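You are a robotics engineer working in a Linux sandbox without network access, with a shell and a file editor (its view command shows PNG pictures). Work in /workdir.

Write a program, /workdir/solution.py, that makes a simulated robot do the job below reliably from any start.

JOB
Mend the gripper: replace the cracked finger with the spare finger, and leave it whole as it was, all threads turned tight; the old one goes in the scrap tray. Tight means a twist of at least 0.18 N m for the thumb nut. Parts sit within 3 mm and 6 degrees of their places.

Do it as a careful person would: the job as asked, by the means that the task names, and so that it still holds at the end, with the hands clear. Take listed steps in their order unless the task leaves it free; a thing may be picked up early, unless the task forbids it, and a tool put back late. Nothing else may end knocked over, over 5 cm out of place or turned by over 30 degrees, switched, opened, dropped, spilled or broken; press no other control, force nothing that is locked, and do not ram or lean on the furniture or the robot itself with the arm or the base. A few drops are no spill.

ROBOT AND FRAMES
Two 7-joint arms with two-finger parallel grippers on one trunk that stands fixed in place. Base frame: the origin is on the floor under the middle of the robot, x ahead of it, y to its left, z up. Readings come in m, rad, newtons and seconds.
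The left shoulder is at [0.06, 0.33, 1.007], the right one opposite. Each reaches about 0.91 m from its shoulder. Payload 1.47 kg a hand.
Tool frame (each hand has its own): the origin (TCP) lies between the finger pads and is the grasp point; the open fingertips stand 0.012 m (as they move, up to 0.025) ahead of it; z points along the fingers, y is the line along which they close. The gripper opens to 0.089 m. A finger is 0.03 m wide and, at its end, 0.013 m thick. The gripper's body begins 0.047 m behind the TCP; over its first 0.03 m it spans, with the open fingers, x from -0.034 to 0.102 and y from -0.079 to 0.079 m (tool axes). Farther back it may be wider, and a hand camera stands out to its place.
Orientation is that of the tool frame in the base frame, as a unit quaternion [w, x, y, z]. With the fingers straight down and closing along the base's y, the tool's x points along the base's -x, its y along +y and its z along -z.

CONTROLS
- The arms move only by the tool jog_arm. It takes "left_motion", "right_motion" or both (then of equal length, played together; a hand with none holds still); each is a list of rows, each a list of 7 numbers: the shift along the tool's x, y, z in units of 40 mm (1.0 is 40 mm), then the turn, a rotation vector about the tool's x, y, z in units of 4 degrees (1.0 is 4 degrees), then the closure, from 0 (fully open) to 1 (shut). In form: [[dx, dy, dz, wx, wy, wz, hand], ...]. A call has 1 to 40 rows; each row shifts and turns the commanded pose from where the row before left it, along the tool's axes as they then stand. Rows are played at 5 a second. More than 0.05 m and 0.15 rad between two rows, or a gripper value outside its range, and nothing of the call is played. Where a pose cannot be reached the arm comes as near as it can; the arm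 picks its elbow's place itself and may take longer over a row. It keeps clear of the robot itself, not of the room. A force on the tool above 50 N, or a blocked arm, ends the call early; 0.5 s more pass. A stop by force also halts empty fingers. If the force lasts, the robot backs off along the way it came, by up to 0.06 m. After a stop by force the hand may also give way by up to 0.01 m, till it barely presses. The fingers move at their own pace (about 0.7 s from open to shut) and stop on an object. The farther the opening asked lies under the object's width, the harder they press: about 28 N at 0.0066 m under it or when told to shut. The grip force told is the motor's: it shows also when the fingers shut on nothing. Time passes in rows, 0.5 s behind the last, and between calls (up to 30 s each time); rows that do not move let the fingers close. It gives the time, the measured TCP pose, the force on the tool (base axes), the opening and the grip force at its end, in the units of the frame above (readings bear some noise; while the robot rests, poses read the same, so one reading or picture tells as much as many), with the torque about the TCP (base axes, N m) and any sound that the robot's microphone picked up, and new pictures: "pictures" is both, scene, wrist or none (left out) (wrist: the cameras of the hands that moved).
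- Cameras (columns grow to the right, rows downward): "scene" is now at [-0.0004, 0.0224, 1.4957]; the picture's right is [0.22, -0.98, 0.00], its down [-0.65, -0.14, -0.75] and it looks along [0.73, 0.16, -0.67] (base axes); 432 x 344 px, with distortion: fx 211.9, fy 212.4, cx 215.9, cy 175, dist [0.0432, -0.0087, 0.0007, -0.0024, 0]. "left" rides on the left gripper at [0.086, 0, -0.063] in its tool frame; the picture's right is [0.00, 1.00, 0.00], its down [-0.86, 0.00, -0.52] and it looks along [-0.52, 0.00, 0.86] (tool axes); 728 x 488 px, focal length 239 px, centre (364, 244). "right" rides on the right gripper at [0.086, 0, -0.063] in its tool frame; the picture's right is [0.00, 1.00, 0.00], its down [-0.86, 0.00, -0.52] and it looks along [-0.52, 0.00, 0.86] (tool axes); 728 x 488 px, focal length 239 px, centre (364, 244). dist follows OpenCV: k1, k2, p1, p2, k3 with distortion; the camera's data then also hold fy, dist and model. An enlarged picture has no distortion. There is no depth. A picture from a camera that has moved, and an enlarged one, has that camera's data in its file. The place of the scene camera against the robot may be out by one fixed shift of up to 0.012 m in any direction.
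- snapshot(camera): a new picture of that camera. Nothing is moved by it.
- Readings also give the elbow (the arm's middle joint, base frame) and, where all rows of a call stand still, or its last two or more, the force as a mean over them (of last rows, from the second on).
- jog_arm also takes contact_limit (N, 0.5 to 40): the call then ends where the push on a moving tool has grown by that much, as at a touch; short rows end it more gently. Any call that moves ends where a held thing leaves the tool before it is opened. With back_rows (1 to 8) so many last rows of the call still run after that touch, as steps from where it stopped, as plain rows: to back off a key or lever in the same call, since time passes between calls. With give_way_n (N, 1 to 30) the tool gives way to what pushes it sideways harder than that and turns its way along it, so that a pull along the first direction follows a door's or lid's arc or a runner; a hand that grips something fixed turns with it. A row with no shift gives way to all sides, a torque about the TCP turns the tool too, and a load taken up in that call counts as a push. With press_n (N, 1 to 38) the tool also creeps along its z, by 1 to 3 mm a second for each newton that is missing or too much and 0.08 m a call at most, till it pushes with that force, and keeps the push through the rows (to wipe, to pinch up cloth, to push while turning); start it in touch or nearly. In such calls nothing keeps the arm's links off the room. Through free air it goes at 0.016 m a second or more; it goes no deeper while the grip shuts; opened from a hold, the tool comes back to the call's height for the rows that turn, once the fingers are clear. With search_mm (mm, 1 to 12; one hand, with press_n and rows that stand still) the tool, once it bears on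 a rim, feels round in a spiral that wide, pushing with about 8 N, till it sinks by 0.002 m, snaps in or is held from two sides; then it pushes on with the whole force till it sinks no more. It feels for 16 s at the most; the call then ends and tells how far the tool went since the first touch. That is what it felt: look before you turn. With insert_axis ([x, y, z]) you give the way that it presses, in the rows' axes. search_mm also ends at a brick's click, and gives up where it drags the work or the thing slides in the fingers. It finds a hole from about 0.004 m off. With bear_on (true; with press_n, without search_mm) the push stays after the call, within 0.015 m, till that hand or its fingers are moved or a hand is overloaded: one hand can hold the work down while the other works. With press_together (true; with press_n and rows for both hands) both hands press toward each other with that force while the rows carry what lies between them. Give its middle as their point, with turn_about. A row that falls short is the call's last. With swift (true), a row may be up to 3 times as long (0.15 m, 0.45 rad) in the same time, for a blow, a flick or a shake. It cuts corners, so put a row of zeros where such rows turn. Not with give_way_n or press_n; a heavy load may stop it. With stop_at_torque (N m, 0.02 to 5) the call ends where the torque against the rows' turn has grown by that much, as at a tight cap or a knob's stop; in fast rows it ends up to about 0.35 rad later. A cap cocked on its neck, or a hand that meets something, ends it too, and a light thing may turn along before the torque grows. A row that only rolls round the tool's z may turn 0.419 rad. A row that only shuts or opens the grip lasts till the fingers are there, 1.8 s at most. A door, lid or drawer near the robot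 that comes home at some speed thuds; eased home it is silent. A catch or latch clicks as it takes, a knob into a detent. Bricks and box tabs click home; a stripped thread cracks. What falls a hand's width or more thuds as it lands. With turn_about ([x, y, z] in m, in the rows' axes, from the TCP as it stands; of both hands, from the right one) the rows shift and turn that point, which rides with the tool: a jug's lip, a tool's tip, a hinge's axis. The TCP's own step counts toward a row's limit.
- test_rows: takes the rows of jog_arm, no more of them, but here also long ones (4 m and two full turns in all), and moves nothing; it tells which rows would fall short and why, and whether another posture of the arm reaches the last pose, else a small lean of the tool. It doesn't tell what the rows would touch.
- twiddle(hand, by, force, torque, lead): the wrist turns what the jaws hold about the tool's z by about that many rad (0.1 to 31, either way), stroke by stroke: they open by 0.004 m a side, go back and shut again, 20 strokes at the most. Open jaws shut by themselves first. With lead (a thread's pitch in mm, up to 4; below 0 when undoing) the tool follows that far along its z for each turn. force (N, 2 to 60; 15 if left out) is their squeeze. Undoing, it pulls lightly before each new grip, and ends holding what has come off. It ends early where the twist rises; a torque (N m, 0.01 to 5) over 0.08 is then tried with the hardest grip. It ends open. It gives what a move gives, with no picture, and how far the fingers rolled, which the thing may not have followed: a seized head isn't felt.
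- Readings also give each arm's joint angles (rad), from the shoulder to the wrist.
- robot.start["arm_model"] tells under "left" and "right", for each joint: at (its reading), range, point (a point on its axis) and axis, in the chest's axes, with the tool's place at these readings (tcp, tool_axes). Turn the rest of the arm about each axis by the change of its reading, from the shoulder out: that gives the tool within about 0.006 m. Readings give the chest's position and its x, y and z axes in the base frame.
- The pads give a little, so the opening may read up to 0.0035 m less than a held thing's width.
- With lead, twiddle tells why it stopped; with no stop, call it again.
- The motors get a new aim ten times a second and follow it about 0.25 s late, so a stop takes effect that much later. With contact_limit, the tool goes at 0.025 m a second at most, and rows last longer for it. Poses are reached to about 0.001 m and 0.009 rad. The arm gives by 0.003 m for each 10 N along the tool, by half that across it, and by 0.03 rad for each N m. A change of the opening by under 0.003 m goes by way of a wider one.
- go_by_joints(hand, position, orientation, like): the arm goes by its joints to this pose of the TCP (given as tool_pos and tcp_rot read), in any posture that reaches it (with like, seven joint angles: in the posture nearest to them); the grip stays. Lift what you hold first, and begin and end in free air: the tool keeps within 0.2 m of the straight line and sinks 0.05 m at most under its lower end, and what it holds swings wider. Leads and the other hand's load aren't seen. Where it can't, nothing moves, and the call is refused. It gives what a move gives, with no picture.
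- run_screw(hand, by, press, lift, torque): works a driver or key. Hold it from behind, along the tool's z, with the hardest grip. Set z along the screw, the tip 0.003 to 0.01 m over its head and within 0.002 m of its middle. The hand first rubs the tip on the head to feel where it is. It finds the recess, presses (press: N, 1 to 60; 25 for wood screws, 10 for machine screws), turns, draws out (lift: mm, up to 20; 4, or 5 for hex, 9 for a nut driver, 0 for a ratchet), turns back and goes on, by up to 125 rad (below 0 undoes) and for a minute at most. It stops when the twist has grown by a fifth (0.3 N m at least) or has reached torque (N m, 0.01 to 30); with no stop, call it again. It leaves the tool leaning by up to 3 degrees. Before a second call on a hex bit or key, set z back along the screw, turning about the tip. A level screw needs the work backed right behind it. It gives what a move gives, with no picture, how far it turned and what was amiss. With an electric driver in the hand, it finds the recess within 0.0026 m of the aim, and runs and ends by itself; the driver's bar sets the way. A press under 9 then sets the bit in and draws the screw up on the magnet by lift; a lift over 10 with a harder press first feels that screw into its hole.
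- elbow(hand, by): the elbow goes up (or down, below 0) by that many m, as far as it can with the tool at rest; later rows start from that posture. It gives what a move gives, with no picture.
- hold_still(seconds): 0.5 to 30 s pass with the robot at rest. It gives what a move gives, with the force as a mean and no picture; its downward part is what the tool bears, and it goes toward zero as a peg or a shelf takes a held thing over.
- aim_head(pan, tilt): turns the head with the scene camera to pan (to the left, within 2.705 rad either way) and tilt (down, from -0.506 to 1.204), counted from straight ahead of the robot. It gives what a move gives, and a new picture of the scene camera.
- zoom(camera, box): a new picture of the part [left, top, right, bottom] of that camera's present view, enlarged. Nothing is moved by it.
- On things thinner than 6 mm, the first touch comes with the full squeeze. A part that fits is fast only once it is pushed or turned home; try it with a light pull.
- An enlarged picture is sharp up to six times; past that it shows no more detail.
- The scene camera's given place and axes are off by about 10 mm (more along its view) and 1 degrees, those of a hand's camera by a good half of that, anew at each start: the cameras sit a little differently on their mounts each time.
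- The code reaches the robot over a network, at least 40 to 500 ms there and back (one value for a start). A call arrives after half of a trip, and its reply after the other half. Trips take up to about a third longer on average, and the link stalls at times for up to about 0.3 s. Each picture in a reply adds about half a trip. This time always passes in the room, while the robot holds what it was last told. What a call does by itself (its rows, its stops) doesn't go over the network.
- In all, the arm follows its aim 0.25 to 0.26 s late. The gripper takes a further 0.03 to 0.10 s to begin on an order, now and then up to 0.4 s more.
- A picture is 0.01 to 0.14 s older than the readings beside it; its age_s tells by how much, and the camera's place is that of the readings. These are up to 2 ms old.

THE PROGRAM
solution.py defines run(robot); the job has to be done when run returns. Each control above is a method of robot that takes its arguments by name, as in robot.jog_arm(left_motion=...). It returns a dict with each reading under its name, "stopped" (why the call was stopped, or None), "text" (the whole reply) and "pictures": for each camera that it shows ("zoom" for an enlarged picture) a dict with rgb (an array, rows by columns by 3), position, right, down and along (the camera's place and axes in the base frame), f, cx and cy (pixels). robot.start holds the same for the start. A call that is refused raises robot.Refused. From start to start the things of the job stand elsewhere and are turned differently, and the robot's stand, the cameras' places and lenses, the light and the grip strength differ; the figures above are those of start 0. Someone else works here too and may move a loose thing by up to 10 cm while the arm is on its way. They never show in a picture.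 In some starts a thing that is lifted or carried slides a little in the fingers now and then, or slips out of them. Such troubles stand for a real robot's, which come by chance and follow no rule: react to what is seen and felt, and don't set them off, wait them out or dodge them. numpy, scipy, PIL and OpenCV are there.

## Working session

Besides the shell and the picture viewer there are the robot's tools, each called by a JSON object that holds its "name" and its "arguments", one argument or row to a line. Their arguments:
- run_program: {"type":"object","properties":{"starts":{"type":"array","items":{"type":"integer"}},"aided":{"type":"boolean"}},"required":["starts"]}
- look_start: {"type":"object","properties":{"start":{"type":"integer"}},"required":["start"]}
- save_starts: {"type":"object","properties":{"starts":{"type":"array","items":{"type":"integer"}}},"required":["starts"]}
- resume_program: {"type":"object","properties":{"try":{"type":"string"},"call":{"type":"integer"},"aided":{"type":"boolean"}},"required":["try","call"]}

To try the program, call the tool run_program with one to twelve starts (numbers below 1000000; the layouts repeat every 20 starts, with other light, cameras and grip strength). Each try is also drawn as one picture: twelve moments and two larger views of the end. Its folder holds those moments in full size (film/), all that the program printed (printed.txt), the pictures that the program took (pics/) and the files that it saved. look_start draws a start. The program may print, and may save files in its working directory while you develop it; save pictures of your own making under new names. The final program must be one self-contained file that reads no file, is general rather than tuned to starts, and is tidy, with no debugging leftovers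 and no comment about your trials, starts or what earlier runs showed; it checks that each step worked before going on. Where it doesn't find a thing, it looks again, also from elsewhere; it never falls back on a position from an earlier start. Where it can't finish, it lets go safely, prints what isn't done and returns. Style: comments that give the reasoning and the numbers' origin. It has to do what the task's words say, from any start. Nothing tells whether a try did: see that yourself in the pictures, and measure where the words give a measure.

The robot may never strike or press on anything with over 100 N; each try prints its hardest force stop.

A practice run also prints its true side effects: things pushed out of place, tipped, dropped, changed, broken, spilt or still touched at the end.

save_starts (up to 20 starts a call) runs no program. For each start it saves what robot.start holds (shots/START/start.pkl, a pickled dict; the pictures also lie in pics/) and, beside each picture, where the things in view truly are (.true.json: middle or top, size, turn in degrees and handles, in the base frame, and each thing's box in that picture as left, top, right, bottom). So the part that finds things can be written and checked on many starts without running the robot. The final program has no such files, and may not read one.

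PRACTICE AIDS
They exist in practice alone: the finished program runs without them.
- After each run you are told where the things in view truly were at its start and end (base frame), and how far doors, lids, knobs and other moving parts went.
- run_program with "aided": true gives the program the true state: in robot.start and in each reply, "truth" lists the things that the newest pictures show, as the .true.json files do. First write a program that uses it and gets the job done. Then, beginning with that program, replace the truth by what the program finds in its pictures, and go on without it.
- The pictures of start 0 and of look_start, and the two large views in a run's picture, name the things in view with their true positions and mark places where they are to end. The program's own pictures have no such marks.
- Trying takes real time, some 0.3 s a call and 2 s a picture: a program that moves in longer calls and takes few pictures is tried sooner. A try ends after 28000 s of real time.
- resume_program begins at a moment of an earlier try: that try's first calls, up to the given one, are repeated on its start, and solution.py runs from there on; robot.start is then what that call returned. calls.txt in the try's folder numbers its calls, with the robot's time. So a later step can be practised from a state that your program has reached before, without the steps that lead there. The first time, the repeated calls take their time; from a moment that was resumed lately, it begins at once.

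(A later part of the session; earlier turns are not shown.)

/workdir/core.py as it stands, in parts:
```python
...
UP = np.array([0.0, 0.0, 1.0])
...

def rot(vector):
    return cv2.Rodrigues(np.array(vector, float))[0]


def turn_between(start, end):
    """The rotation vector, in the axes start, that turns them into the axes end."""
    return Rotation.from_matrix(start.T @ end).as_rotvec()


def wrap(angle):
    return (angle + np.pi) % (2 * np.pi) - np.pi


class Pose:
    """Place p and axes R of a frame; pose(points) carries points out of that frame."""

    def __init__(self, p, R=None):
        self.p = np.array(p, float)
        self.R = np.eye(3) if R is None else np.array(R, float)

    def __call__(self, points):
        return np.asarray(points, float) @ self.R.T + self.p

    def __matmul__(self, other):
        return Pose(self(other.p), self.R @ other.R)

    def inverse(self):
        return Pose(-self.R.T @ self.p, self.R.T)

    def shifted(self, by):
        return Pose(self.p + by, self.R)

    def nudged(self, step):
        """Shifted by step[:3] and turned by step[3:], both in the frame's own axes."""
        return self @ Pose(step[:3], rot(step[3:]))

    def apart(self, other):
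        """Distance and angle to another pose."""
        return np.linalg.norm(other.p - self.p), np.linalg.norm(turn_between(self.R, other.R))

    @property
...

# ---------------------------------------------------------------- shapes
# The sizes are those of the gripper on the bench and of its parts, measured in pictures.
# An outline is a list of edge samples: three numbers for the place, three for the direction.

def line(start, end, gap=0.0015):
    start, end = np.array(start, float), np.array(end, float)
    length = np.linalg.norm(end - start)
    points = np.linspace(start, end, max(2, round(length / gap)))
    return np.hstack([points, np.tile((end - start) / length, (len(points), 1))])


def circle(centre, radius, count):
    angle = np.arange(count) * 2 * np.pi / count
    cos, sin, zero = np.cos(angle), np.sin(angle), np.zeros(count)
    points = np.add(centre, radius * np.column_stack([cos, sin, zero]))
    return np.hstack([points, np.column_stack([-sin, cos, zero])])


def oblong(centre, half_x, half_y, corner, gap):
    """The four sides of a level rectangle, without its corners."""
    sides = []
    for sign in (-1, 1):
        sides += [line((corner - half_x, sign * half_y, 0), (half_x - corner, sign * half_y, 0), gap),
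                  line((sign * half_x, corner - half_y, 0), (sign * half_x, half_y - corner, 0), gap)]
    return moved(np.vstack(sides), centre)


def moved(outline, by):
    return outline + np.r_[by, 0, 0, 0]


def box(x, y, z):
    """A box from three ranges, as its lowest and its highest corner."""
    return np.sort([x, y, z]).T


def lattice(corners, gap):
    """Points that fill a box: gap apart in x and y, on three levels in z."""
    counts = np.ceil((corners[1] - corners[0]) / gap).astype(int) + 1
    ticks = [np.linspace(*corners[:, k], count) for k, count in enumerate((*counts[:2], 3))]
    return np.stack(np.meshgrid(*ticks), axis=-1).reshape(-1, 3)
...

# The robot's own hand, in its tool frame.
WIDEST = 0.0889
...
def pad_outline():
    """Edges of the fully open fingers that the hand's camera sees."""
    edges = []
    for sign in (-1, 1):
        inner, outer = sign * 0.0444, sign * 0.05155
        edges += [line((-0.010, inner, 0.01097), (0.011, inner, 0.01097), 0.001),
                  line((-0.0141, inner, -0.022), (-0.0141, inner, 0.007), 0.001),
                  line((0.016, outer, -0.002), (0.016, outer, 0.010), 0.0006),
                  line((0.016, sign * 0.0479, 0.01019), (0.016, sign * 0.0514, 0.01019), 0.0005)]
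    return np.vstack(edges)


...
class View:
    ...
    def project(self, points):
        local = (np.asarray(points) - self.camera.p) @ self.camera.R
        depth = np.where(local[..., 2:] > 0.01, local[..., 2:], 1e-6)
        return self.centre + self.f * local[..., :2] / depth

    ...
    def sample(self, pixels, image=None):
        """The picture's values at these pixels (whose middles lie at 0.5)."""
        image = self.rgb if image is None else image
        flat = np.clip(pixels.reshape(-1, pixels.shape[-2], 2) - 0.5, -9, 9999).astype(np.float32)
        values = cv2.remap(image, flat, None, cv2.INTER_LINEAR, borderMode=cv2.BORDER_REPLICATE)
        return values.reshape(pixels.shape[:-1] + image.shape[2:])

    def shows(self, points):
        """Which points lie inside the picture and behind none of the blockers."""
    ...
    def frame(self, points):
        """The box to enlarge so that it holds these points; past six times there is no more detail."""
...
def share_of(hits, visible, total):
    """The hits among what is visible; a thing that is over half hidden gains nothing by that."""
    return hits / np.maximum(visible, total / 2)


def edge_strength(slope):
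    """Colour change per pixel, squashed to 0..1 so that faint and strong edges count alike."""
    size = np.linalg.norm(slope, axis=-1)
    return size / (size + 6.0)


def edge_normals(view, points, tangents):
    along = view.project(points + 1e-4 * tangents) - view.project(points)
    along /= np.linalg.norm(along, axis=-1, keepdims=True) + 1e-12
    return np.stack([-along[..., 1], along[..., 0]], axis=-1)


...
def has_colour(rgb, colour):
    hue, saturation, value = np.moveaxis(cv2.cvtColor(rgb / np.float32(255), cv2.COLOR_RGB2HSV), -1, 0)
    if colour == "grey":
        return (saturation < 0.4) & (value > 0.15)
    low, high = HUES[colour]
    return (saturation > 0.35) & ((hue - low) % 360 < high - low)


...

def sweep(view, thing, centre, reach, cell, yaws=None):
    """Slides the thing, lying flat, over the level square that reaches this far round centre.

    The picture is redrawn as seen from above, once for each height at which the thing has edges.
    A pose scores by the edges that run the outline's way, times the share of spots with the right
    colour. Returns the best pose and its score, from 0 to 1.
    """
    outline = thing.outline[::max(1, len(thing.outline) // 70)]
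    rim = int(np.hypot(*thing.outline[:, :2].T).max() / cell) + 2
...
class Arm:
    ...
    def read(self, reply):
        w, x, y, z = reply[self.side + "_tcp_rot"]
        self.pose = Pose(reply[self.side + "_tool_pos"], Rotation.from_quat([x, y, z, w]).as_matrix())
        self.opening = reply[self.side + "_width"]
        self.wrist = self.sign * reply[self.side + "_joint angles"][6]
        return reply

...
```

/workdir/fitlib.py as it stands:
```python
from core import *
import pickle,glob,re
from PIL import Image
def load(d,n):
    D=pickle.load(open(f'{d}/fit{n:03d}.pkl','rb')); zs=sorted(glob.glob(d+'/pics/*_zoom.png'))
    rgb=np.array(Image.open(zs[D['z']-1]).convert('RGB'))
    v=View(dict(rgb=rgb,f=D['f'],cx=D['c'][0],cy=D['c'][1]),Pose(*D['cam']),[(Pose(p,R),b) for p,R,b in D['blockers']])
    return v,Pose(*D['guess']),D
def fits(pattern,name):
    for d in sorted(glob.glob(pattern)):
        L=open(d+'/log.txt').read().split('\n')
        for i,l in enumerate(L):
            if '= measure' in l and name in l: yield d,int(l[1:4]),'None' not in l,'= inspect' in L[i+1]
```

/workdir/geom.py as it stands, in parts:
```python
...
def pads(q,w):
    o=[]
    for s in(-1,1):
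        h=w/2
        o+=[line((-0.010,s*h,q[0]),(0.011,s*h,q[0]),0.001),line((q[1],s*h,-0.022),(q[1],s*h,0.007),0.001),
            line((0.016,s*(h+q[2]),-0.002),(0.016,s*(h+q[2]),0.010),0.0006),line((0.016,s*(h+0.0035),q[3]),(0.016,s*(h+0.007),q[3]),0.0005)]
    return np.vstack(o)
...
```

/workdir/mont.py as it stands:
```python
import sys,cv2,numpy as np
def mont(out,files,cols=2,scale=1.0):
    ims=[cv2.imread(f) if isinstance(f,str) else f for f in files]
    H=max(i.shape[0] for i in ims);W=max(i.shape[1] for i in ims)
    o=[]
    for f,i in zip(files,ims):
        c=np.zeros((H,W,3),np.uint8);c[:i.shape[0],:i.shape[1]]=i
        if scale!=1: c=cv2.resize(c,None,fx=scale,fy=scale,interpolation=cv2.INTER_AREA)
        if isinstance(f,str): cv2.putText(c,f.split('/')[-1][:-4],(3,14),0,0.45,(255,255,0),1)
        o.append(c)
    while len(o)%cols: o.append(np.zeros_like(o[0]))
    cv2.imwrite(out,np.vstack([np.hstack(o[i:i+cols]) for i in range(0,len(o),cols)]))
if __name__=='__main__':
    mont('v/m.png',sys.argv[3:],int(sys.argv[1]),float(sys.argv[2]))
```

```bash
cd /workdir && cp -r src src_old && cp core.py core_old.py && python3 - <<'EOF'
import re
s=open('src/10_geometry.py').read()
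s=s[:s.index('def rot(vector)')]+'''def rot(vector):
    return cv2.Rodrigues(np.array(vector, float))[0]


def unit(vector):
    return np.asarray(vector) / (np.linalg.norm(vector) + 1e-12)


def wrap(angle):
    return (angle + np.pi) % (2 * np.pi) - np.pi


def turn_between(start, end):
    """The rotation vector, in the axes start, that turns them into the axes end."""
    return Rotation.from_matrix(start.T @ end).as_rotvec()


def swing(start, end):
    """The shortest rotation vector that turns one direction into another."""
    axis = np.cross(start, end)
    return unit(axis) * np.arctan2(np.linalg.norm(axis), np.dot(start, end))


class Pose:
    """Place p and axes R of a frame; pose(points) carries points out of that frame."""

    def __init__(self, p, R=None):
        self.p = np.array(p, float)
        self.R = np.eye(3) if R is None else np.array(R, float)

    def __call__(self, points):
        return np.asarray(points, float) @ self.R.T + self.p

    def __matmul__(self, other):
        return Pose(self(other.p), self.R @ other.R)

    def inverse(self):
        return Pose(-self.R.T @ self.p, self.R.T)

    def shifted(self, by):
        return Pose(self.p + by, self.R)

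    def nudged(self, step):
        """Shifted by step[:3] and turned by step[3:], both in the frame's own axes."""
        return self @ Pose(step[:3], rot(step[3:]))

    def apart(self, other):
        """Distance and angle to another pose."""
        return np.linalg.norm(other.p - self.p), np.linalg.norm(turn_between(self.R, other.R))

    @property
    def yaw(self):
        return float(np.arctan2(self.R[1, 0], self.R[0, 0]))

    @property
    def tilt(self):
        """How far z is from pointing up: 0 for a part that lies upright."""
        return float(np.arccos(np.clip(self.R[2, 2], -1, 1)))

    @property
    def slant(self):
        """How far z is from pointing down: 0 for a hand with its fingers straight down."""
        return np.pi - self.tilt


def level(p, yaw=0.0):
    """The pose of a thing that lies flat."""
    return Pose(p, rot(yaw * UP))


def downward(p, yaw, lean=0.0):
    """A tool that points down, its camera's side toward yaw; lean swings the fingers to that side."""
    return Pose(p, rot(yaw * UP) @ np.diag([1.0, -1.0, -1.0]) @ rot([0, lean, 0]))
'''
open('src/10_geometry.py','w').write(s)

s=open('src/20_shapes.py').read()
tail=s[s.index("# The robot's own hand"):]
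open('src/20_shapes.py','w').write('''

# ---------------------------------------------------------------- shapes
# The sizes are those of the gripper on the bench and of its parts, measured in pictures.
# An outline is a list of edge samples. Each is four vectors: its place, its direction, and two
# normals that must both face the camera for the edge to show (zeros: it always shows).

ALWAYS = np.zeros(3)


def edge(points, directions, first=ALWAYS, second=ALWAYS):
    return np.stack(np.broadcast_arrays(points, directions, first, second), axis=1)


def crease(points, directions, first, second):
    """An edge between two faces with these normals: it shows when either of them does."""
    return np.vstack([edge(points, directions, first), edge(points, directions, -first, second)])


def line(start, end, gap):
    """Points and direction of a straight edge."""
    span = np.subtract(end, start)
    return np.linspace(start, end, max(2, round(np.linalg.norm(span) / gap))), unit(span)


def spokes(count, first=0.0):
    angle = (np.arange(count) + first) * 2 * np.pi / count
    return np.column_stack([np.cos(angle), np.sin(angle), np.zeros(count)])


def circle(centre, radius, count):
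    """Points and directions of a level circle."""
    return centre + radius * spokes(count), np.cross(UP, spokes(count))


def oblong(centre, half_x, half_y, corner, gap):
    """The four sides of a level rectangle, without its corners."""
    sides = []
    for sign in (-1, 1):
        sides += [edge(*line((corner - half_x, sign * half_y, 0), (half_x - corner, sign * half_y, 0), gap)),
                  edge(*line((sign * half_x, corner - half_y, 0), (sign * half_x, half_y - corner, 0), gap))]
    return carried(np.vstack(sides), Pose(centre))


def drum(radius, low, high):
    """The edges of an upright cylinder: two chamfered rims, and the flanks where it turns from view."""
    edges = [crease(*circle(z * UP, radius - 0.0004, 56), face, spokes(56)) for z, face in ((low, -UP), (high, UP))]
    for z, side in itertools.product(np.arange(low + 0.0015, high - 0.001, 0.0015), (-0.5, 0.5)):
        edges.append(edge(z * UP + radius * spokes(36), UP, spokes(36, side), -spokes(36, -side)))
    return np.vstack(edges)


def block(corners, gaps):
    """The edges of a box; gaps is their samples' spacing along x, y and z (None: those do not show)."""
    axes, edges = np.eye(3), []
    for k, i, j in ((0, 2, 1), (1, 2, 0), (2, 1, 0)):
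        for a, b in itertools.product((0, 1), (0, 1)) if gaps[k] else ():
            ends = corners + np.outer((0.002, -0.002), axes[k])
            ends[:, i], ends[:, j] = corners[a, i], corners[b, j]
            edges.append(crease(*line(*ends, gaps[k]), (2 * a - 1) * axes[i], (2 * b - 1) * axes[j]))
    return np.vstack(edges)


def carried(outline, pose):
    outline = outline @ pose.R.T
    outline[:, 0] += pose.p
    return outline


def facing(outline, eye):
    """The samples of an outline that its own body does not hide from this point."""
    return outline[np.all(np.einsum("nkj,nj->nk", outline[:, 2:], eye - outline[:, 0]) >= 0, axis=1)]


def box(x, y, z):
    """A box from three ranges, as its lowest and its highest corner."""
    return np.sort([x, y, z]).T


def lattice(corners, gap):
    """Points that fill a box."""
    ticks = [np.linspace(low, high, 1 + int(np.ceil((high - low) / gap))) for low, high in corners.T]
    return np.stack(np.meshgrid(*ticks), axis=-1).reshape(-1, 3)


class Thing:
    """A thing's form in its own frame (origin on its underside, z up) and where it was last seen.

    spots are points that show its colour, boxes the room it takes. grips are the points at which
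    it may be gripped, each with its width there. rests are the tilts about x at which it can lie.
    """

    def __init__(self, name, outline, spots, boxes, grips=(), rests=(0.0,), is_round=False):
        self.name, self.outline, self.spots, self.boxes = name, outline, spots, boxes
        self.grips, self.rests, self.round = grips, rests, is_round
        self.height = max(corners[1, 2] for corners in boxes)
        self.body = outline[:, 0] if is_round else np.vstack([lattice(corners, 0.005) for corners in boxes])
        self.middle = (self.body.min(axis=0) + self.body.max(axis=0)) / 2
        self.pose = None

    def lying(self, R, point=np.zeros(3)):
        """The pose with these axes in which its middle is over the point and it touches that height."""
        x, y, _ = R @ self.middle
        return Pose(point - (x, y, (self.body @ R[2]).min()), R)

    def attitudes(self, tilt):
        """All turns about the vertical at this tilt, so close that its ends move by 3 mm."""
        count = 1 if self.round and abs(np.sin(tilt)) < 0.1 else round(np.pi * np.ptp(self.body[:, 0]) / 0.003)
        return [self.lying(rot(yaw * UP) @ rot((tilt, 0, 0))) for yaw in np.arange(count) * 2 * np.pi / count]

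    def settled(self, R):
        """The axes that it comes to rest with when let go with these."""
        up = R[2]
        side = unit(up * (self.round, 1, 0) + (0, 1e-9, 0))
        rest = max((np.sin(tilt) * side + np.cos(tilt) * UP for tilt in self.rests), key=lambda rest: rest @ up)
        return R @ rot(swing(rest, up))


def holes(x, radius, height, count):
    """The chamfers at both ends of a hole through a part."""
    return [edge(*circle((x, 0, z), radius, count), face) for z, face in ((0, -UP), (height, UP))]


def ring(name, colour, radius, low, high, rests, hub=()):
    outline = np.vstack([drum(radius, low, high), *holes(0, 0.00415, high, 24), *hub])
    middle = (low + high) / 2 * UP
    spots = [(colour, point) for point in middle + 0.009 * spokes(8)]
    return Thing(name, outline, spots, [box((-radius, radius), (-radius, radius), (0, high))],
                 grips=[(middle, 2 * radius)], rests=rests, is_round=True)


def collar():
    return ring("collar", "grey", 0.0115, 0, 0.008, rests=(0, np.pi / 2))


def thumb_nut():
    """A knurled head on a hub. It can lie upright, on its head, on its side, or on both rims."""
    hub = [edge(*circle(np.zeros(3), 0.0076, 36), -UP)]
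    return ring("thumb nut", "brass", 0.013, 0.006, 0.018, rests=(0, np.pi, np.pi / 2, 0.88), hub=hub)


def finger(name, colour):
    """A finger: the origin lies under the stud's hole, the padded tip at -x. Its two faces are alike.

    The first grip is close to its centre of mass, clear of the stud and of the black pads.
    """
    outline = [block(box((-0.0848, 0.0119), (-0.0099, 0.0099), (0.0002, 0.0118)), (0.003, 0.001, 0.001)),
               block(box((-0.083, -0.053), (-0.0129, 0.0129), (0.001, 0.011)), (0.003, None, None)),
               *holes(0, 0.0043, 0.012, 20), *(carried(hole, Pose(0.001 * UP)) for hole in holes(-0.024, 0.00285, 0.01, 16))]
    spots = [(colour, (x, 0, 0.006)) for x in (0.007, -0.009, -0.015, -0.034, -0.042, -0.05, -0.065, -0.077)]
    boxes = [box((-0.052, 0.012), (-0.01, 0.01), (0, 0.012)), box((-0.085, -0.052), (-0.013, 0.013), (0, 0.012))]
    grips = [(np.array([x, 0, 0.006]), width) for x, width in ((-0.029, 0.020), (-0.068, 0.026), (-0.003, 0.020))]
    return Thing(name, np.vstack(outline), spots, boxes, grips, rests=(0, np.pi / 2))


def tray():
    """The scrap tray: the origin lies under its middle, the long sides run along x."""
    spots = [("red", (x, y, 0.016)) for x in (-0.06, -0.02, 0.02, 0.06) for y in (-0.04, 0, 0.04)]
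    boxes = [box((-0.075, 0.075), (-0.055, 0.055), (0, 0.004))]
    for sign in (-1, 1):
        boxes += [box((sign * 0.069, sign * 0.075), (-0.055, 0.055), (0, 0.028)),
                  box((-0.075, 0.075), (sign * 0.049, sign * 0.055), (0, 0.028))]
    return Thing("scrap tray", oblong((0, 0, 0.0275), 0.074, 0.054, 0.012, 0.005), spots, boxes)


# The gripper to be mended is called the fixture here, to tell it from the robot's own. Its origin
# lies on the bench midway between the two studs; x points from its fingers to its body.
STUD_Y = 0.036
FINGER_SEAT, COLLAR_SEAT, NUT_SEAT = 0.048, 0.060, 0.068  # the undersides of the parts on a stud
STUD_TOP = 0.076
THREAD = 0.006  # the nut's travel from tight to free
PITCH = 0.001   # M6


def fixture(sides):
    """The fixture with its finger, collar and nut on these sides (1: left, -1: right)."""
    outline = [oblong((0.06, 0, 0.0562), 0.0101, 0.0251, 0.001, 0.002)]  # the white label
    spots = []
    boxes = [box((-0.012, 0.132), (-0.085, 0.085), (0, 0.0075)),  # plate
             box((0.013, 0.03), (-0.056, 0.056), (0, 0.042)),     # rail
             box((0.03, 0.087), (-0.06, 0.06), (0, 0.056)),       # body
             box((0.087, 0.132), (-0.028, 0.028), (0, 0.066))]    # flange
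    for sign in (-1, 1):
        y = sign * STUD_Y
        outline += [edge(*circle((0.073, sign * 0.045, 0.0706), 0.005, 16)),  # air fitting
                    edge(*circle((0, sign * 0.073, 0.01), 0.005, 12)),        # screw
                    edge(*line((-0.008, sign * 0.085, 0.0075), (0.06, sign * 0.085, 0.0075), 0.006)),
                    edge(*line((-0.012, sign * 0.06, 0.0075), (-0.012, sign * 0.082, 0.0075), 0.004))]
        spots.append(("blue", (0.073, sign * 0.045, 0.0706)))
        boxes += [box((0.068, 0.078), (sign * 0.04, sign * 0.05), (0, 0.0706)),
                  box((-0.038, 0.03), (y - 0.0115, y + 0.0115), (0, FINGER_SEAT)),  # carrier
                  box((-0.003, 0.003), (y - 0.003, y + 0.003), (0, STUD_TOP))]
        if sign in sides:
            nut, bar = thumb_nut(), finger("", "")
            nut_top, bar_top = (facing(part.outline, 100 * UP) for part in (nut, bar))
            outline += [carried(nut_top[nut_top[:, 0, 2] > 0.017], Pose((0, y, NUT_SEAT))),
                        carried(bar_top[(bar_top[:, 0, 0] < -0.018) & (bar_top[:, 0, 2] > 0.01)][::2], Pose((0, y, FINGER_SEAT)))]
            spots += [("brass", point) for point in (0, y, NUT_SEAT + nut.height) + 0.008 * spokes(4)]
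            boxes += [corners + (0, y, FINGER_SEAT) for corners in bar.boxes]
            boxes.append(box((-0.013, 0.013), (y - 0.013, y + 0.013), (COLLAR_SEAT, NUT_SEAT + nut.height)))
    return Thing("gripper", np.vstack(outline), spots, boxes)


'''+tail.replace('''    return np.vstack(edges)''','''    return np.vstack([edge(*piece) for piece in edges])'''))

s=open('src/30_edges.py').read()
s=s[:s.index('def edge_normals')]+'''def across(view, outline):
    """Where the samples lie in the picture, and the unit vectors across the edge there."""
    pixels = view.project(outline[..., 0, :])
    along = view.project(outline[..., 0, :] + 1e-4 * outline[..., 1, :]) - pixels
    along /= np.linalg.norm(along, axis=-1, keepdims=True) + 1e-12
    return pixels, along[..., ::-1] * (-1, 1)


def best_match(view, outline, pose, doubt):
    """Of a grid of poses within doubt of this one, the one that lays the outline on the most edges.

    doubt holds three shifts and three turns. The grid is 1 mm fine; a wide one is done in rounds.
    """
    eye = pose.inverse()(view.camera.p)
    shown = facing(outline, eye)
    shown = shown[view.shows(pose(shown[:, 0]))]
    if len(shown) < 10:
        return pose
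    shown = shown[::max(1, len(shown) // 100)]
    lever = np.r_[1, 1, 1, [np.linalg.norm(np.cross(axis, shown[:, 0]), axis=1).mean() for axis in np.eye(3)]]
    gap = 0.001
    while np.prod(2 * np.floor(doubt * lever / gap) + 1) > 12000:
        gap *= 1.2
    ticks = [np.arange(-count, count + 1) * gap / arm for count, arm in zip(np.floor(doubt * lever / gap), lever)]
    shifts, turns = (np.array(list(itertools.product(*part))) for part in (ticks[:3], ticks[3:]))

    sigma = max(1.0, 0.6 * gap * view.scale(pose(shown[:, 0].mean(axis=0))))
    soft = cv2.GaussianBlur(view.rgb, (0, 0), sigma) * (sigma / 8)
    slopes = [cv2.Sobel(soft, -1, 1, 0), cv2.Sobel(soft, -1, 0, 1)]
    scores = []
    for turn in turns:
        turned = carried(shown, pose.nudged(np.r_[0, 0, 0, turn]))
        pixels = view.project(turned[:, 0] + (shifts @ pose.R.T)[:, None])
        normals = across(view, turned)[1]
        scores.append(edge_strength(sum(view.sample(pixels, slopes[k]) * normals[:, k:k + 1] for k in (0, 1))).mean(axis=1))
    turn, shift = np.unravel_index(np.argmax(scores), (len(turns), len(shifts)))
    best = pose.nudged(np.r_[shifts[shift], turns[turn]])
    return best if gap == 0.001 else best_match(view, outline, best, np.minimum(doubt, gap / lever) * (doubt * lever >= 0.001))


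def nearest_edges(view, pixels, normals, reach):
    """Across each sample, the sharpest edge within reach, nearer ones preferred: its offset and weight.

    Taking the broad slope off the fine one keeps soft shadows from passing for edges.
    """
    offsets = np.arange(-np.ceil(reach) - 10, np.ceil(reach) + 10.1, 0.5)
    middles = pixels[:, None] + offsets[:, None] * normals[:, None]
    profile = np.mean([view.sample(middles + side * normals[:, None, ::-1] * (1, -1)) for side in (-2, 0, 2)], axis=0)
    fine, broad = (2 * ndimage.gaussian_filter1d(profile, sigma, axis=1, order=1) for sigma in (1.8, 8))
    sharp = np.linalg.norm(fine, axis=-1) - np.linalg.norm(broad, axis=-1) > 1.3  # colour steps per pixel; noise has 1
    strength = edge_strength(fine)
    left, mid, right = strength[:, :-2], strength[:, 1:-1], strength[:, 2:]
    nearness = (1 - 0.6 * (offsets[1:-1] / reach) ** 2) * (np.abs(offsets[1:-1]) <= reach)
    merit = mid * nearness * ((mid >= left) & (mid > right) & sharp[:, 1:-1])
    rows, peak = np.arange(len(pixels)), merit.argmax(axis=1)
    left, mid, right = left[rows, peak], mid[rows, peak], right[rows, peak]
    found = merit[rows, peak] > 0
    return offsets[peak + 1] + 0.25 * found * (right - left) / np.maximum(2 * mid - left - right, 1e-6), found * mid


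def fit_outline(view, outline, pose, doubt):
    """Finds the outline within doubt of this pose and draws it onto the edges of the picture.

    Returns the pose and the share of the visible outline that lies within 0.25 mm of an edge.
    """
    doubt = np.asarray(doubt, float)
    pose = best_match(view, outline, pose, doubt)
    free = np.flatnonzero(doubt)
    prior = np.diag((2 / doubt[free]) ** 2)
    step = np.zeros(6)
    for span in (0.0015, 0.001, 0.0007, 0.0005):
        now = pose.nudged(step)
        shown = facing(outline, now.inverse()(view.camera.p))
        part = shown[view.shows(now(shown[:, 0]))]
        if len(part) < 0.2 * len(shown):
            return now, 0.0
        pixels, normals = across(view, carried(part, now))
        scale = view.scale(now(part[:, 0].mean(axis=0)))
        reach, tolerance = max(2.0, span * scale), max(0.6, 0.00025 * scale)
        error, strength = nearest_edges(view, pixels, normals, reach)

        # Robust least squares in the free dimensions, with the doubt as a prior.
        slopes = np.column_stack([
            ((view.project(pose.nudged(step + 1e-5 * np.eye(6)[k])(part[:, 0])) - pixels) * normals).sum(axis=1) / 1e-5
            for k in free])
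        change = np.zeros(len(free))
        for width in np.geomspace(reach, 0.6 * tolerance, 8):
            weighted = slopes.T * strength / (1 + ((error - slopes @ change) / width) ** 2) ** 2 / tolerance ** 2
            change = np.linalg.solve(weighted @ slopes + prior, weighted @ error - prior @ step[free])
        step[free] += change
    hits = (strength > 0) & (np.abs(error - slopes @ change) < tolerance)
    return pose.nudged(step), share_of(hits.sum(), len(part), len(shown))
'''
open('src/30_edges.py','w').write(s)

s=open('src/35_search.py').read()
s=s[:s.index('def sweep')]+'''def sweep(view, thing, attitudes, centre, reach, cell=0.0015):
    """Slides the thing, in each of these attitudes, over the level square that reaches this far round centre.

    The picture is redrawn as seen from above, once for each height at which the thing has edges.
    A pose scores by the edges that run the outline's way, times the share of spots with the right
    colour. Returns the best pose and its score, from 0 to 1.
    """
    rim = int(np.hypot(*attitudes[0](thing.outline[:, 0])[:, :2].T).max() / cell) + 2
    count = 2 * round(reach / cell) + 1
    ticks = (np.arange(count + 2 * rim) - rim - count // 2) * cell
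    plane = np.stack(np.meshgrid(ticks, ticks, [0.0], indexing="ij"), axis=-1)[:, :, 0] + centre
    soft = cv2.GaussianBlur(view.rgb, (0, 0), max(0.5, 0.4 * cell * view.scale(centre)))
    eye = view.camera.p - centre

    @functools.lru_cache(maxsize=None)
    def layer(floor):
        points = plane + floor * 2 * cell * UP
        seen = cv2.resize(view.shows(points[::3, ::3]).astype(np.float32), plane.shape[:2])
        rgb = view.sample(view.project(points), soft)
        return rgb, cv2.Sobel(rgb, -1, 0, 1) / 8, cv2.Sobel(rgb, -1, 1, 0) / 8, seen

    @functools.lru_cache(maxsize=None)
    def edges(floor, eighth):
        _, slope_x, slope_y, seen = layer(floor)
        cos, sin = np.float32(np.cos(eighth * np.pi / 8)), np.float32(np.sin(eighth * np.pi / 8))
        crosswise, lengthwise = edge_strength(cos * slope_y - sin * slope_x), edge_strength(cos * slope_x + sin * slope_y)
        return cv2.blur(np.maximum(crosswise - lengthwise, 0) * seen, (2, 2))

    @functools.lru_cache(maxsize=None)
    def colours(floor, colour):
        rgb, _, _, seen = layer(floor)
        return cv2.dilate(has_colour(rgb, colour).astype(np.float32), np.ones((3, 3))) * seen

    def share(maps, points, kinds):
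        """For every place of the thing, the mean of these maps at its points."""
        hits = visible = 0
        for (i, j, floor), kind in zip(np.round(points / (cell, cell, 2 * cell)).astype(int) + (rim, rim, 0), kinds):
            hits = hits + maps(floor, kind)[i:i + count, j:j + count]
            visible = visible + layer(floor)[3][i:i + count, j:j + count]
        return share_of(hits, visible, len(points))

    best, best_score = attitudes[0].shifted(centre), 0.0
    for attitude in attitudes:
        scores = share(colours, attitude([point for _, point in thing.spots]), [colour for colour, _ in thing.spots])
        if scores.max() <= best_score:
            continue
        outline = facing(carried(thing.outline, attitude), eye)
        outline = outline[::max(1, len(outline) // 60)]
        x, y, _ = (outline[:, 1] - np.outer(outline[:, 1, 2], eye / eye[2])).T  # directions as they look from above
        scores *= share(edges, outline[:, 0], np.round(np.arctan2(y, x) * 8 / np.pi).astype(int) % 8)
        i, j = np.unravel_index(scores.argmax(), scores.shape)
        if scores[i, j] > best_score:
            best, best_score = attitude.shifted(plane[i + rim, j + rim]), float(scores[i, j])
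    return best, best_score
'''
open('src/35_search.py','w').write(s)
EOF
cat src/10* src/20* src/30* src/35* > core.py
cat > t12.py <<'EOF'
from fitlib import *
import functools,time,sys
R=pickle.load(open('t10.pkl','rb')); ld=functools.lru_cache(maxsize=4)(load)
TH={'collar':collar(),'thumb nut':thumb_nut(),'cracked finger':finger('c','grey'),'spare finger':finger('s','orange'),'gripper':fixture((1,))}
rng=np.random.default_rng(0); out=[]
for name,d,n,lab,p,Rm,sh,o in R[::2]:
    v,_,_=ld(d,n); th=TH[name]; P=Pose(p,Rm); t=time.time()
    if lab: doubt=(0.003,0.003,0.003,0.03,0.03,0.03*(not th.round)); g=P.shifted(rng.uniform(-0.002,0.002,3))
    else: doubt=(0.007,0.007,0.0009,0.008,0.008,0.09*(not th.round)); g=P
    q,s=fit_outline(v,th.outline,g,doubt)
    out.append((name,lab,s,(P.inverse()@q).p*1e3,time.time()-t,d,n,q.p,q.R))
pickle.dump(out,open('t12.pkl','wb'))
np.set_printoptions(precision=2,suppress=True)
for name in TH:
    for lab in (1,0):
        L=[r for r in out if r[0]==name and r[1]==lab]
        if L: D=np.array([r[3] for r in L]); print(name,lab,len(L),np.percentile([r[2] for r in L],[0,5,50,95,100]),*((D.mean(0),D.std(0)) if lab else ()),round(np.mean([r[4] for r in L]),2))
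EOF
time python3 t12.py
```

```text
collar 1 50 [0.82 0.92 0.96 0.98 1.  ] [-0.55  0.02 -0.67] [0.43 0.07 0.49] 0.07
collar 0 100 [0.   0.04 0.34 0.98 1.  ] 0.06
thumb nut 1 55 [0.82 0.89 0.98 1.   1.  ] [ 0.26 -0.    0.27] [0.18 0.03 0.13] 0.07
thumb nut 0 110 [0.   0.06 0.25 1.   1.  ] 0.06
cracked finger 1 38 [0.74 0.81 0.91 0.99 1.  ] [-0.17 -0.   -0.18] [0.28 0.04 0.38] 0.11
cracked finger 0 76 [0.08 0.09 0.18 0.58 0.94] 0.08
spare finger 1 54 [0.67 0.75 0.88 0.99 1.  ] [-0.08 -0.06 -0.13] [0.41 0.5  0.81] 0.11
spare finger 0 110 [0.04 0.09 0.18 0.86 0.94] 0.09
gripper 1 55 [0.84 0.9  0.93 0.98 0.98] [-0.03  0.01  0.01] [0.03 0.04 0.02] 0.18
real	1m5.317s
user	0m58.367s
sys	0m4.430s
```

```bash
cd /workdir && cat > t13.py <<'EOF'
from fitlib import *
import functools
from mont import mont
np.set_printoptions(precision=2,suppress=True,linewidth=200)
R=pickle.load(open('t10.pkl','rb')); ld=functools.lru_cache(maxsize=4)(load)
TH={'collar':collar(),'thumb nut':thumb_nut()}
for name,th in TH.items():
    res={}
    for nm,d,n,lab,p,Rm,sh,o in R:
        if nm!=name or not lab: continue
        v,_,_=ld(d,n); P=Pose(p,Rm); o=facing(th.outline,P.inverse()(v.camera.p)); o=o[v.shows(P(o[:,0]))]
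        px,nr=across(v,carried(o,P)); sc=v.scale(P.p); e,s=nearest_edges(v,px,nr,0.0006*sc)
        out=((v.project(P(o[:,0]*(1.01,1.01,1)))-px)*nr).sum(1); e=e*np.sign(out)/sc*1e3
        eye=P.inverse()(v.camera.p); near=(o[:,0,:2]@unit(eye[:2]))/np.hypot(*o[:,0,:2].T); r=np.hypot(*o[:,0,:2].T)
        kinds={'hole':r<0.005,'flank':np.abs(o[:,1,2])>0.5,'low':(o[:,0,2]<th.height-0.007)&(np.abs(o[:,1,2])<0.5)&(r>0.009)}
        top=(o[:,0,2]>th.height-1e-4)&(r>0.009); kinds.update(near=top&(near>0.7),far=top&(near<-0.7),side=top&(abs(near)<0.3))
        for k,m in kinds.items():
            if (m&(s>0)).sum()>2: res.setdefault(k,[]).append((np.median(e[m&(s>0)]),(s[m]>0).mean()))
    print(name,{k:(len(x),np.mean(x,0),np.std(x,0)[0].round(2)) for k,x in res.items()})
O=pickle.load(open('t12.pkl','rb'))
T={(r[0],r[1],r[2]):r[4] for r in R if r[3]}
for name in ('collar','thumb nut','cracked finger','spare finger'):
    print(name,np.sort([r[2] for r in O if r[0]==name and not r[1] and np.linalg.norm(r[7]-T[name,r[5],r[6]])>0.003])[-5:])
EOF
python3 t13.py
```

```text
collar {'hole': (100, array([0.05, 1.  ]), np.float64(0.03)), 'flank': (100, array([-0.17,  0.97]), np.float64(0.07)), 'low': (100, array([0., 1.]), np.float64(0.08)), 'near': (100, array([-0.1,  1. ]), np.float64(0.03)), 'far': (100, array([-0.08,  1.  ]), np.float64(0.01)), 'side': (100, array([-0.12,  1.  ]), np.float64(0.05))}
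thumb nut {'hole': (110, array([0.02, 1.  ]), np.float64(0.04)), 'flank': (110, array([-0.09,  0.99]), np.float64(0.1)), 'low': (109, array([0.07, 1.  ]), np.float64(0.04)), 'near': (110, array([0.04, 1.  ]), np.float64(0.01)), 'far': (110, array([0.03, 1.  ]), np.float64(0.01)), 'side': (110, array([0.02, 1.  ]), np.float64(0.07))}
collar [0.43 0.45 0.45 0.46 0.46]
thumb nut [0.32 0.33 0.33 0.36 0.43]
cracked finger [0.43 0.43 0.51 0.52 0.54]
spare finger [0.47 0.48 0.53 0.58 0.73]
```

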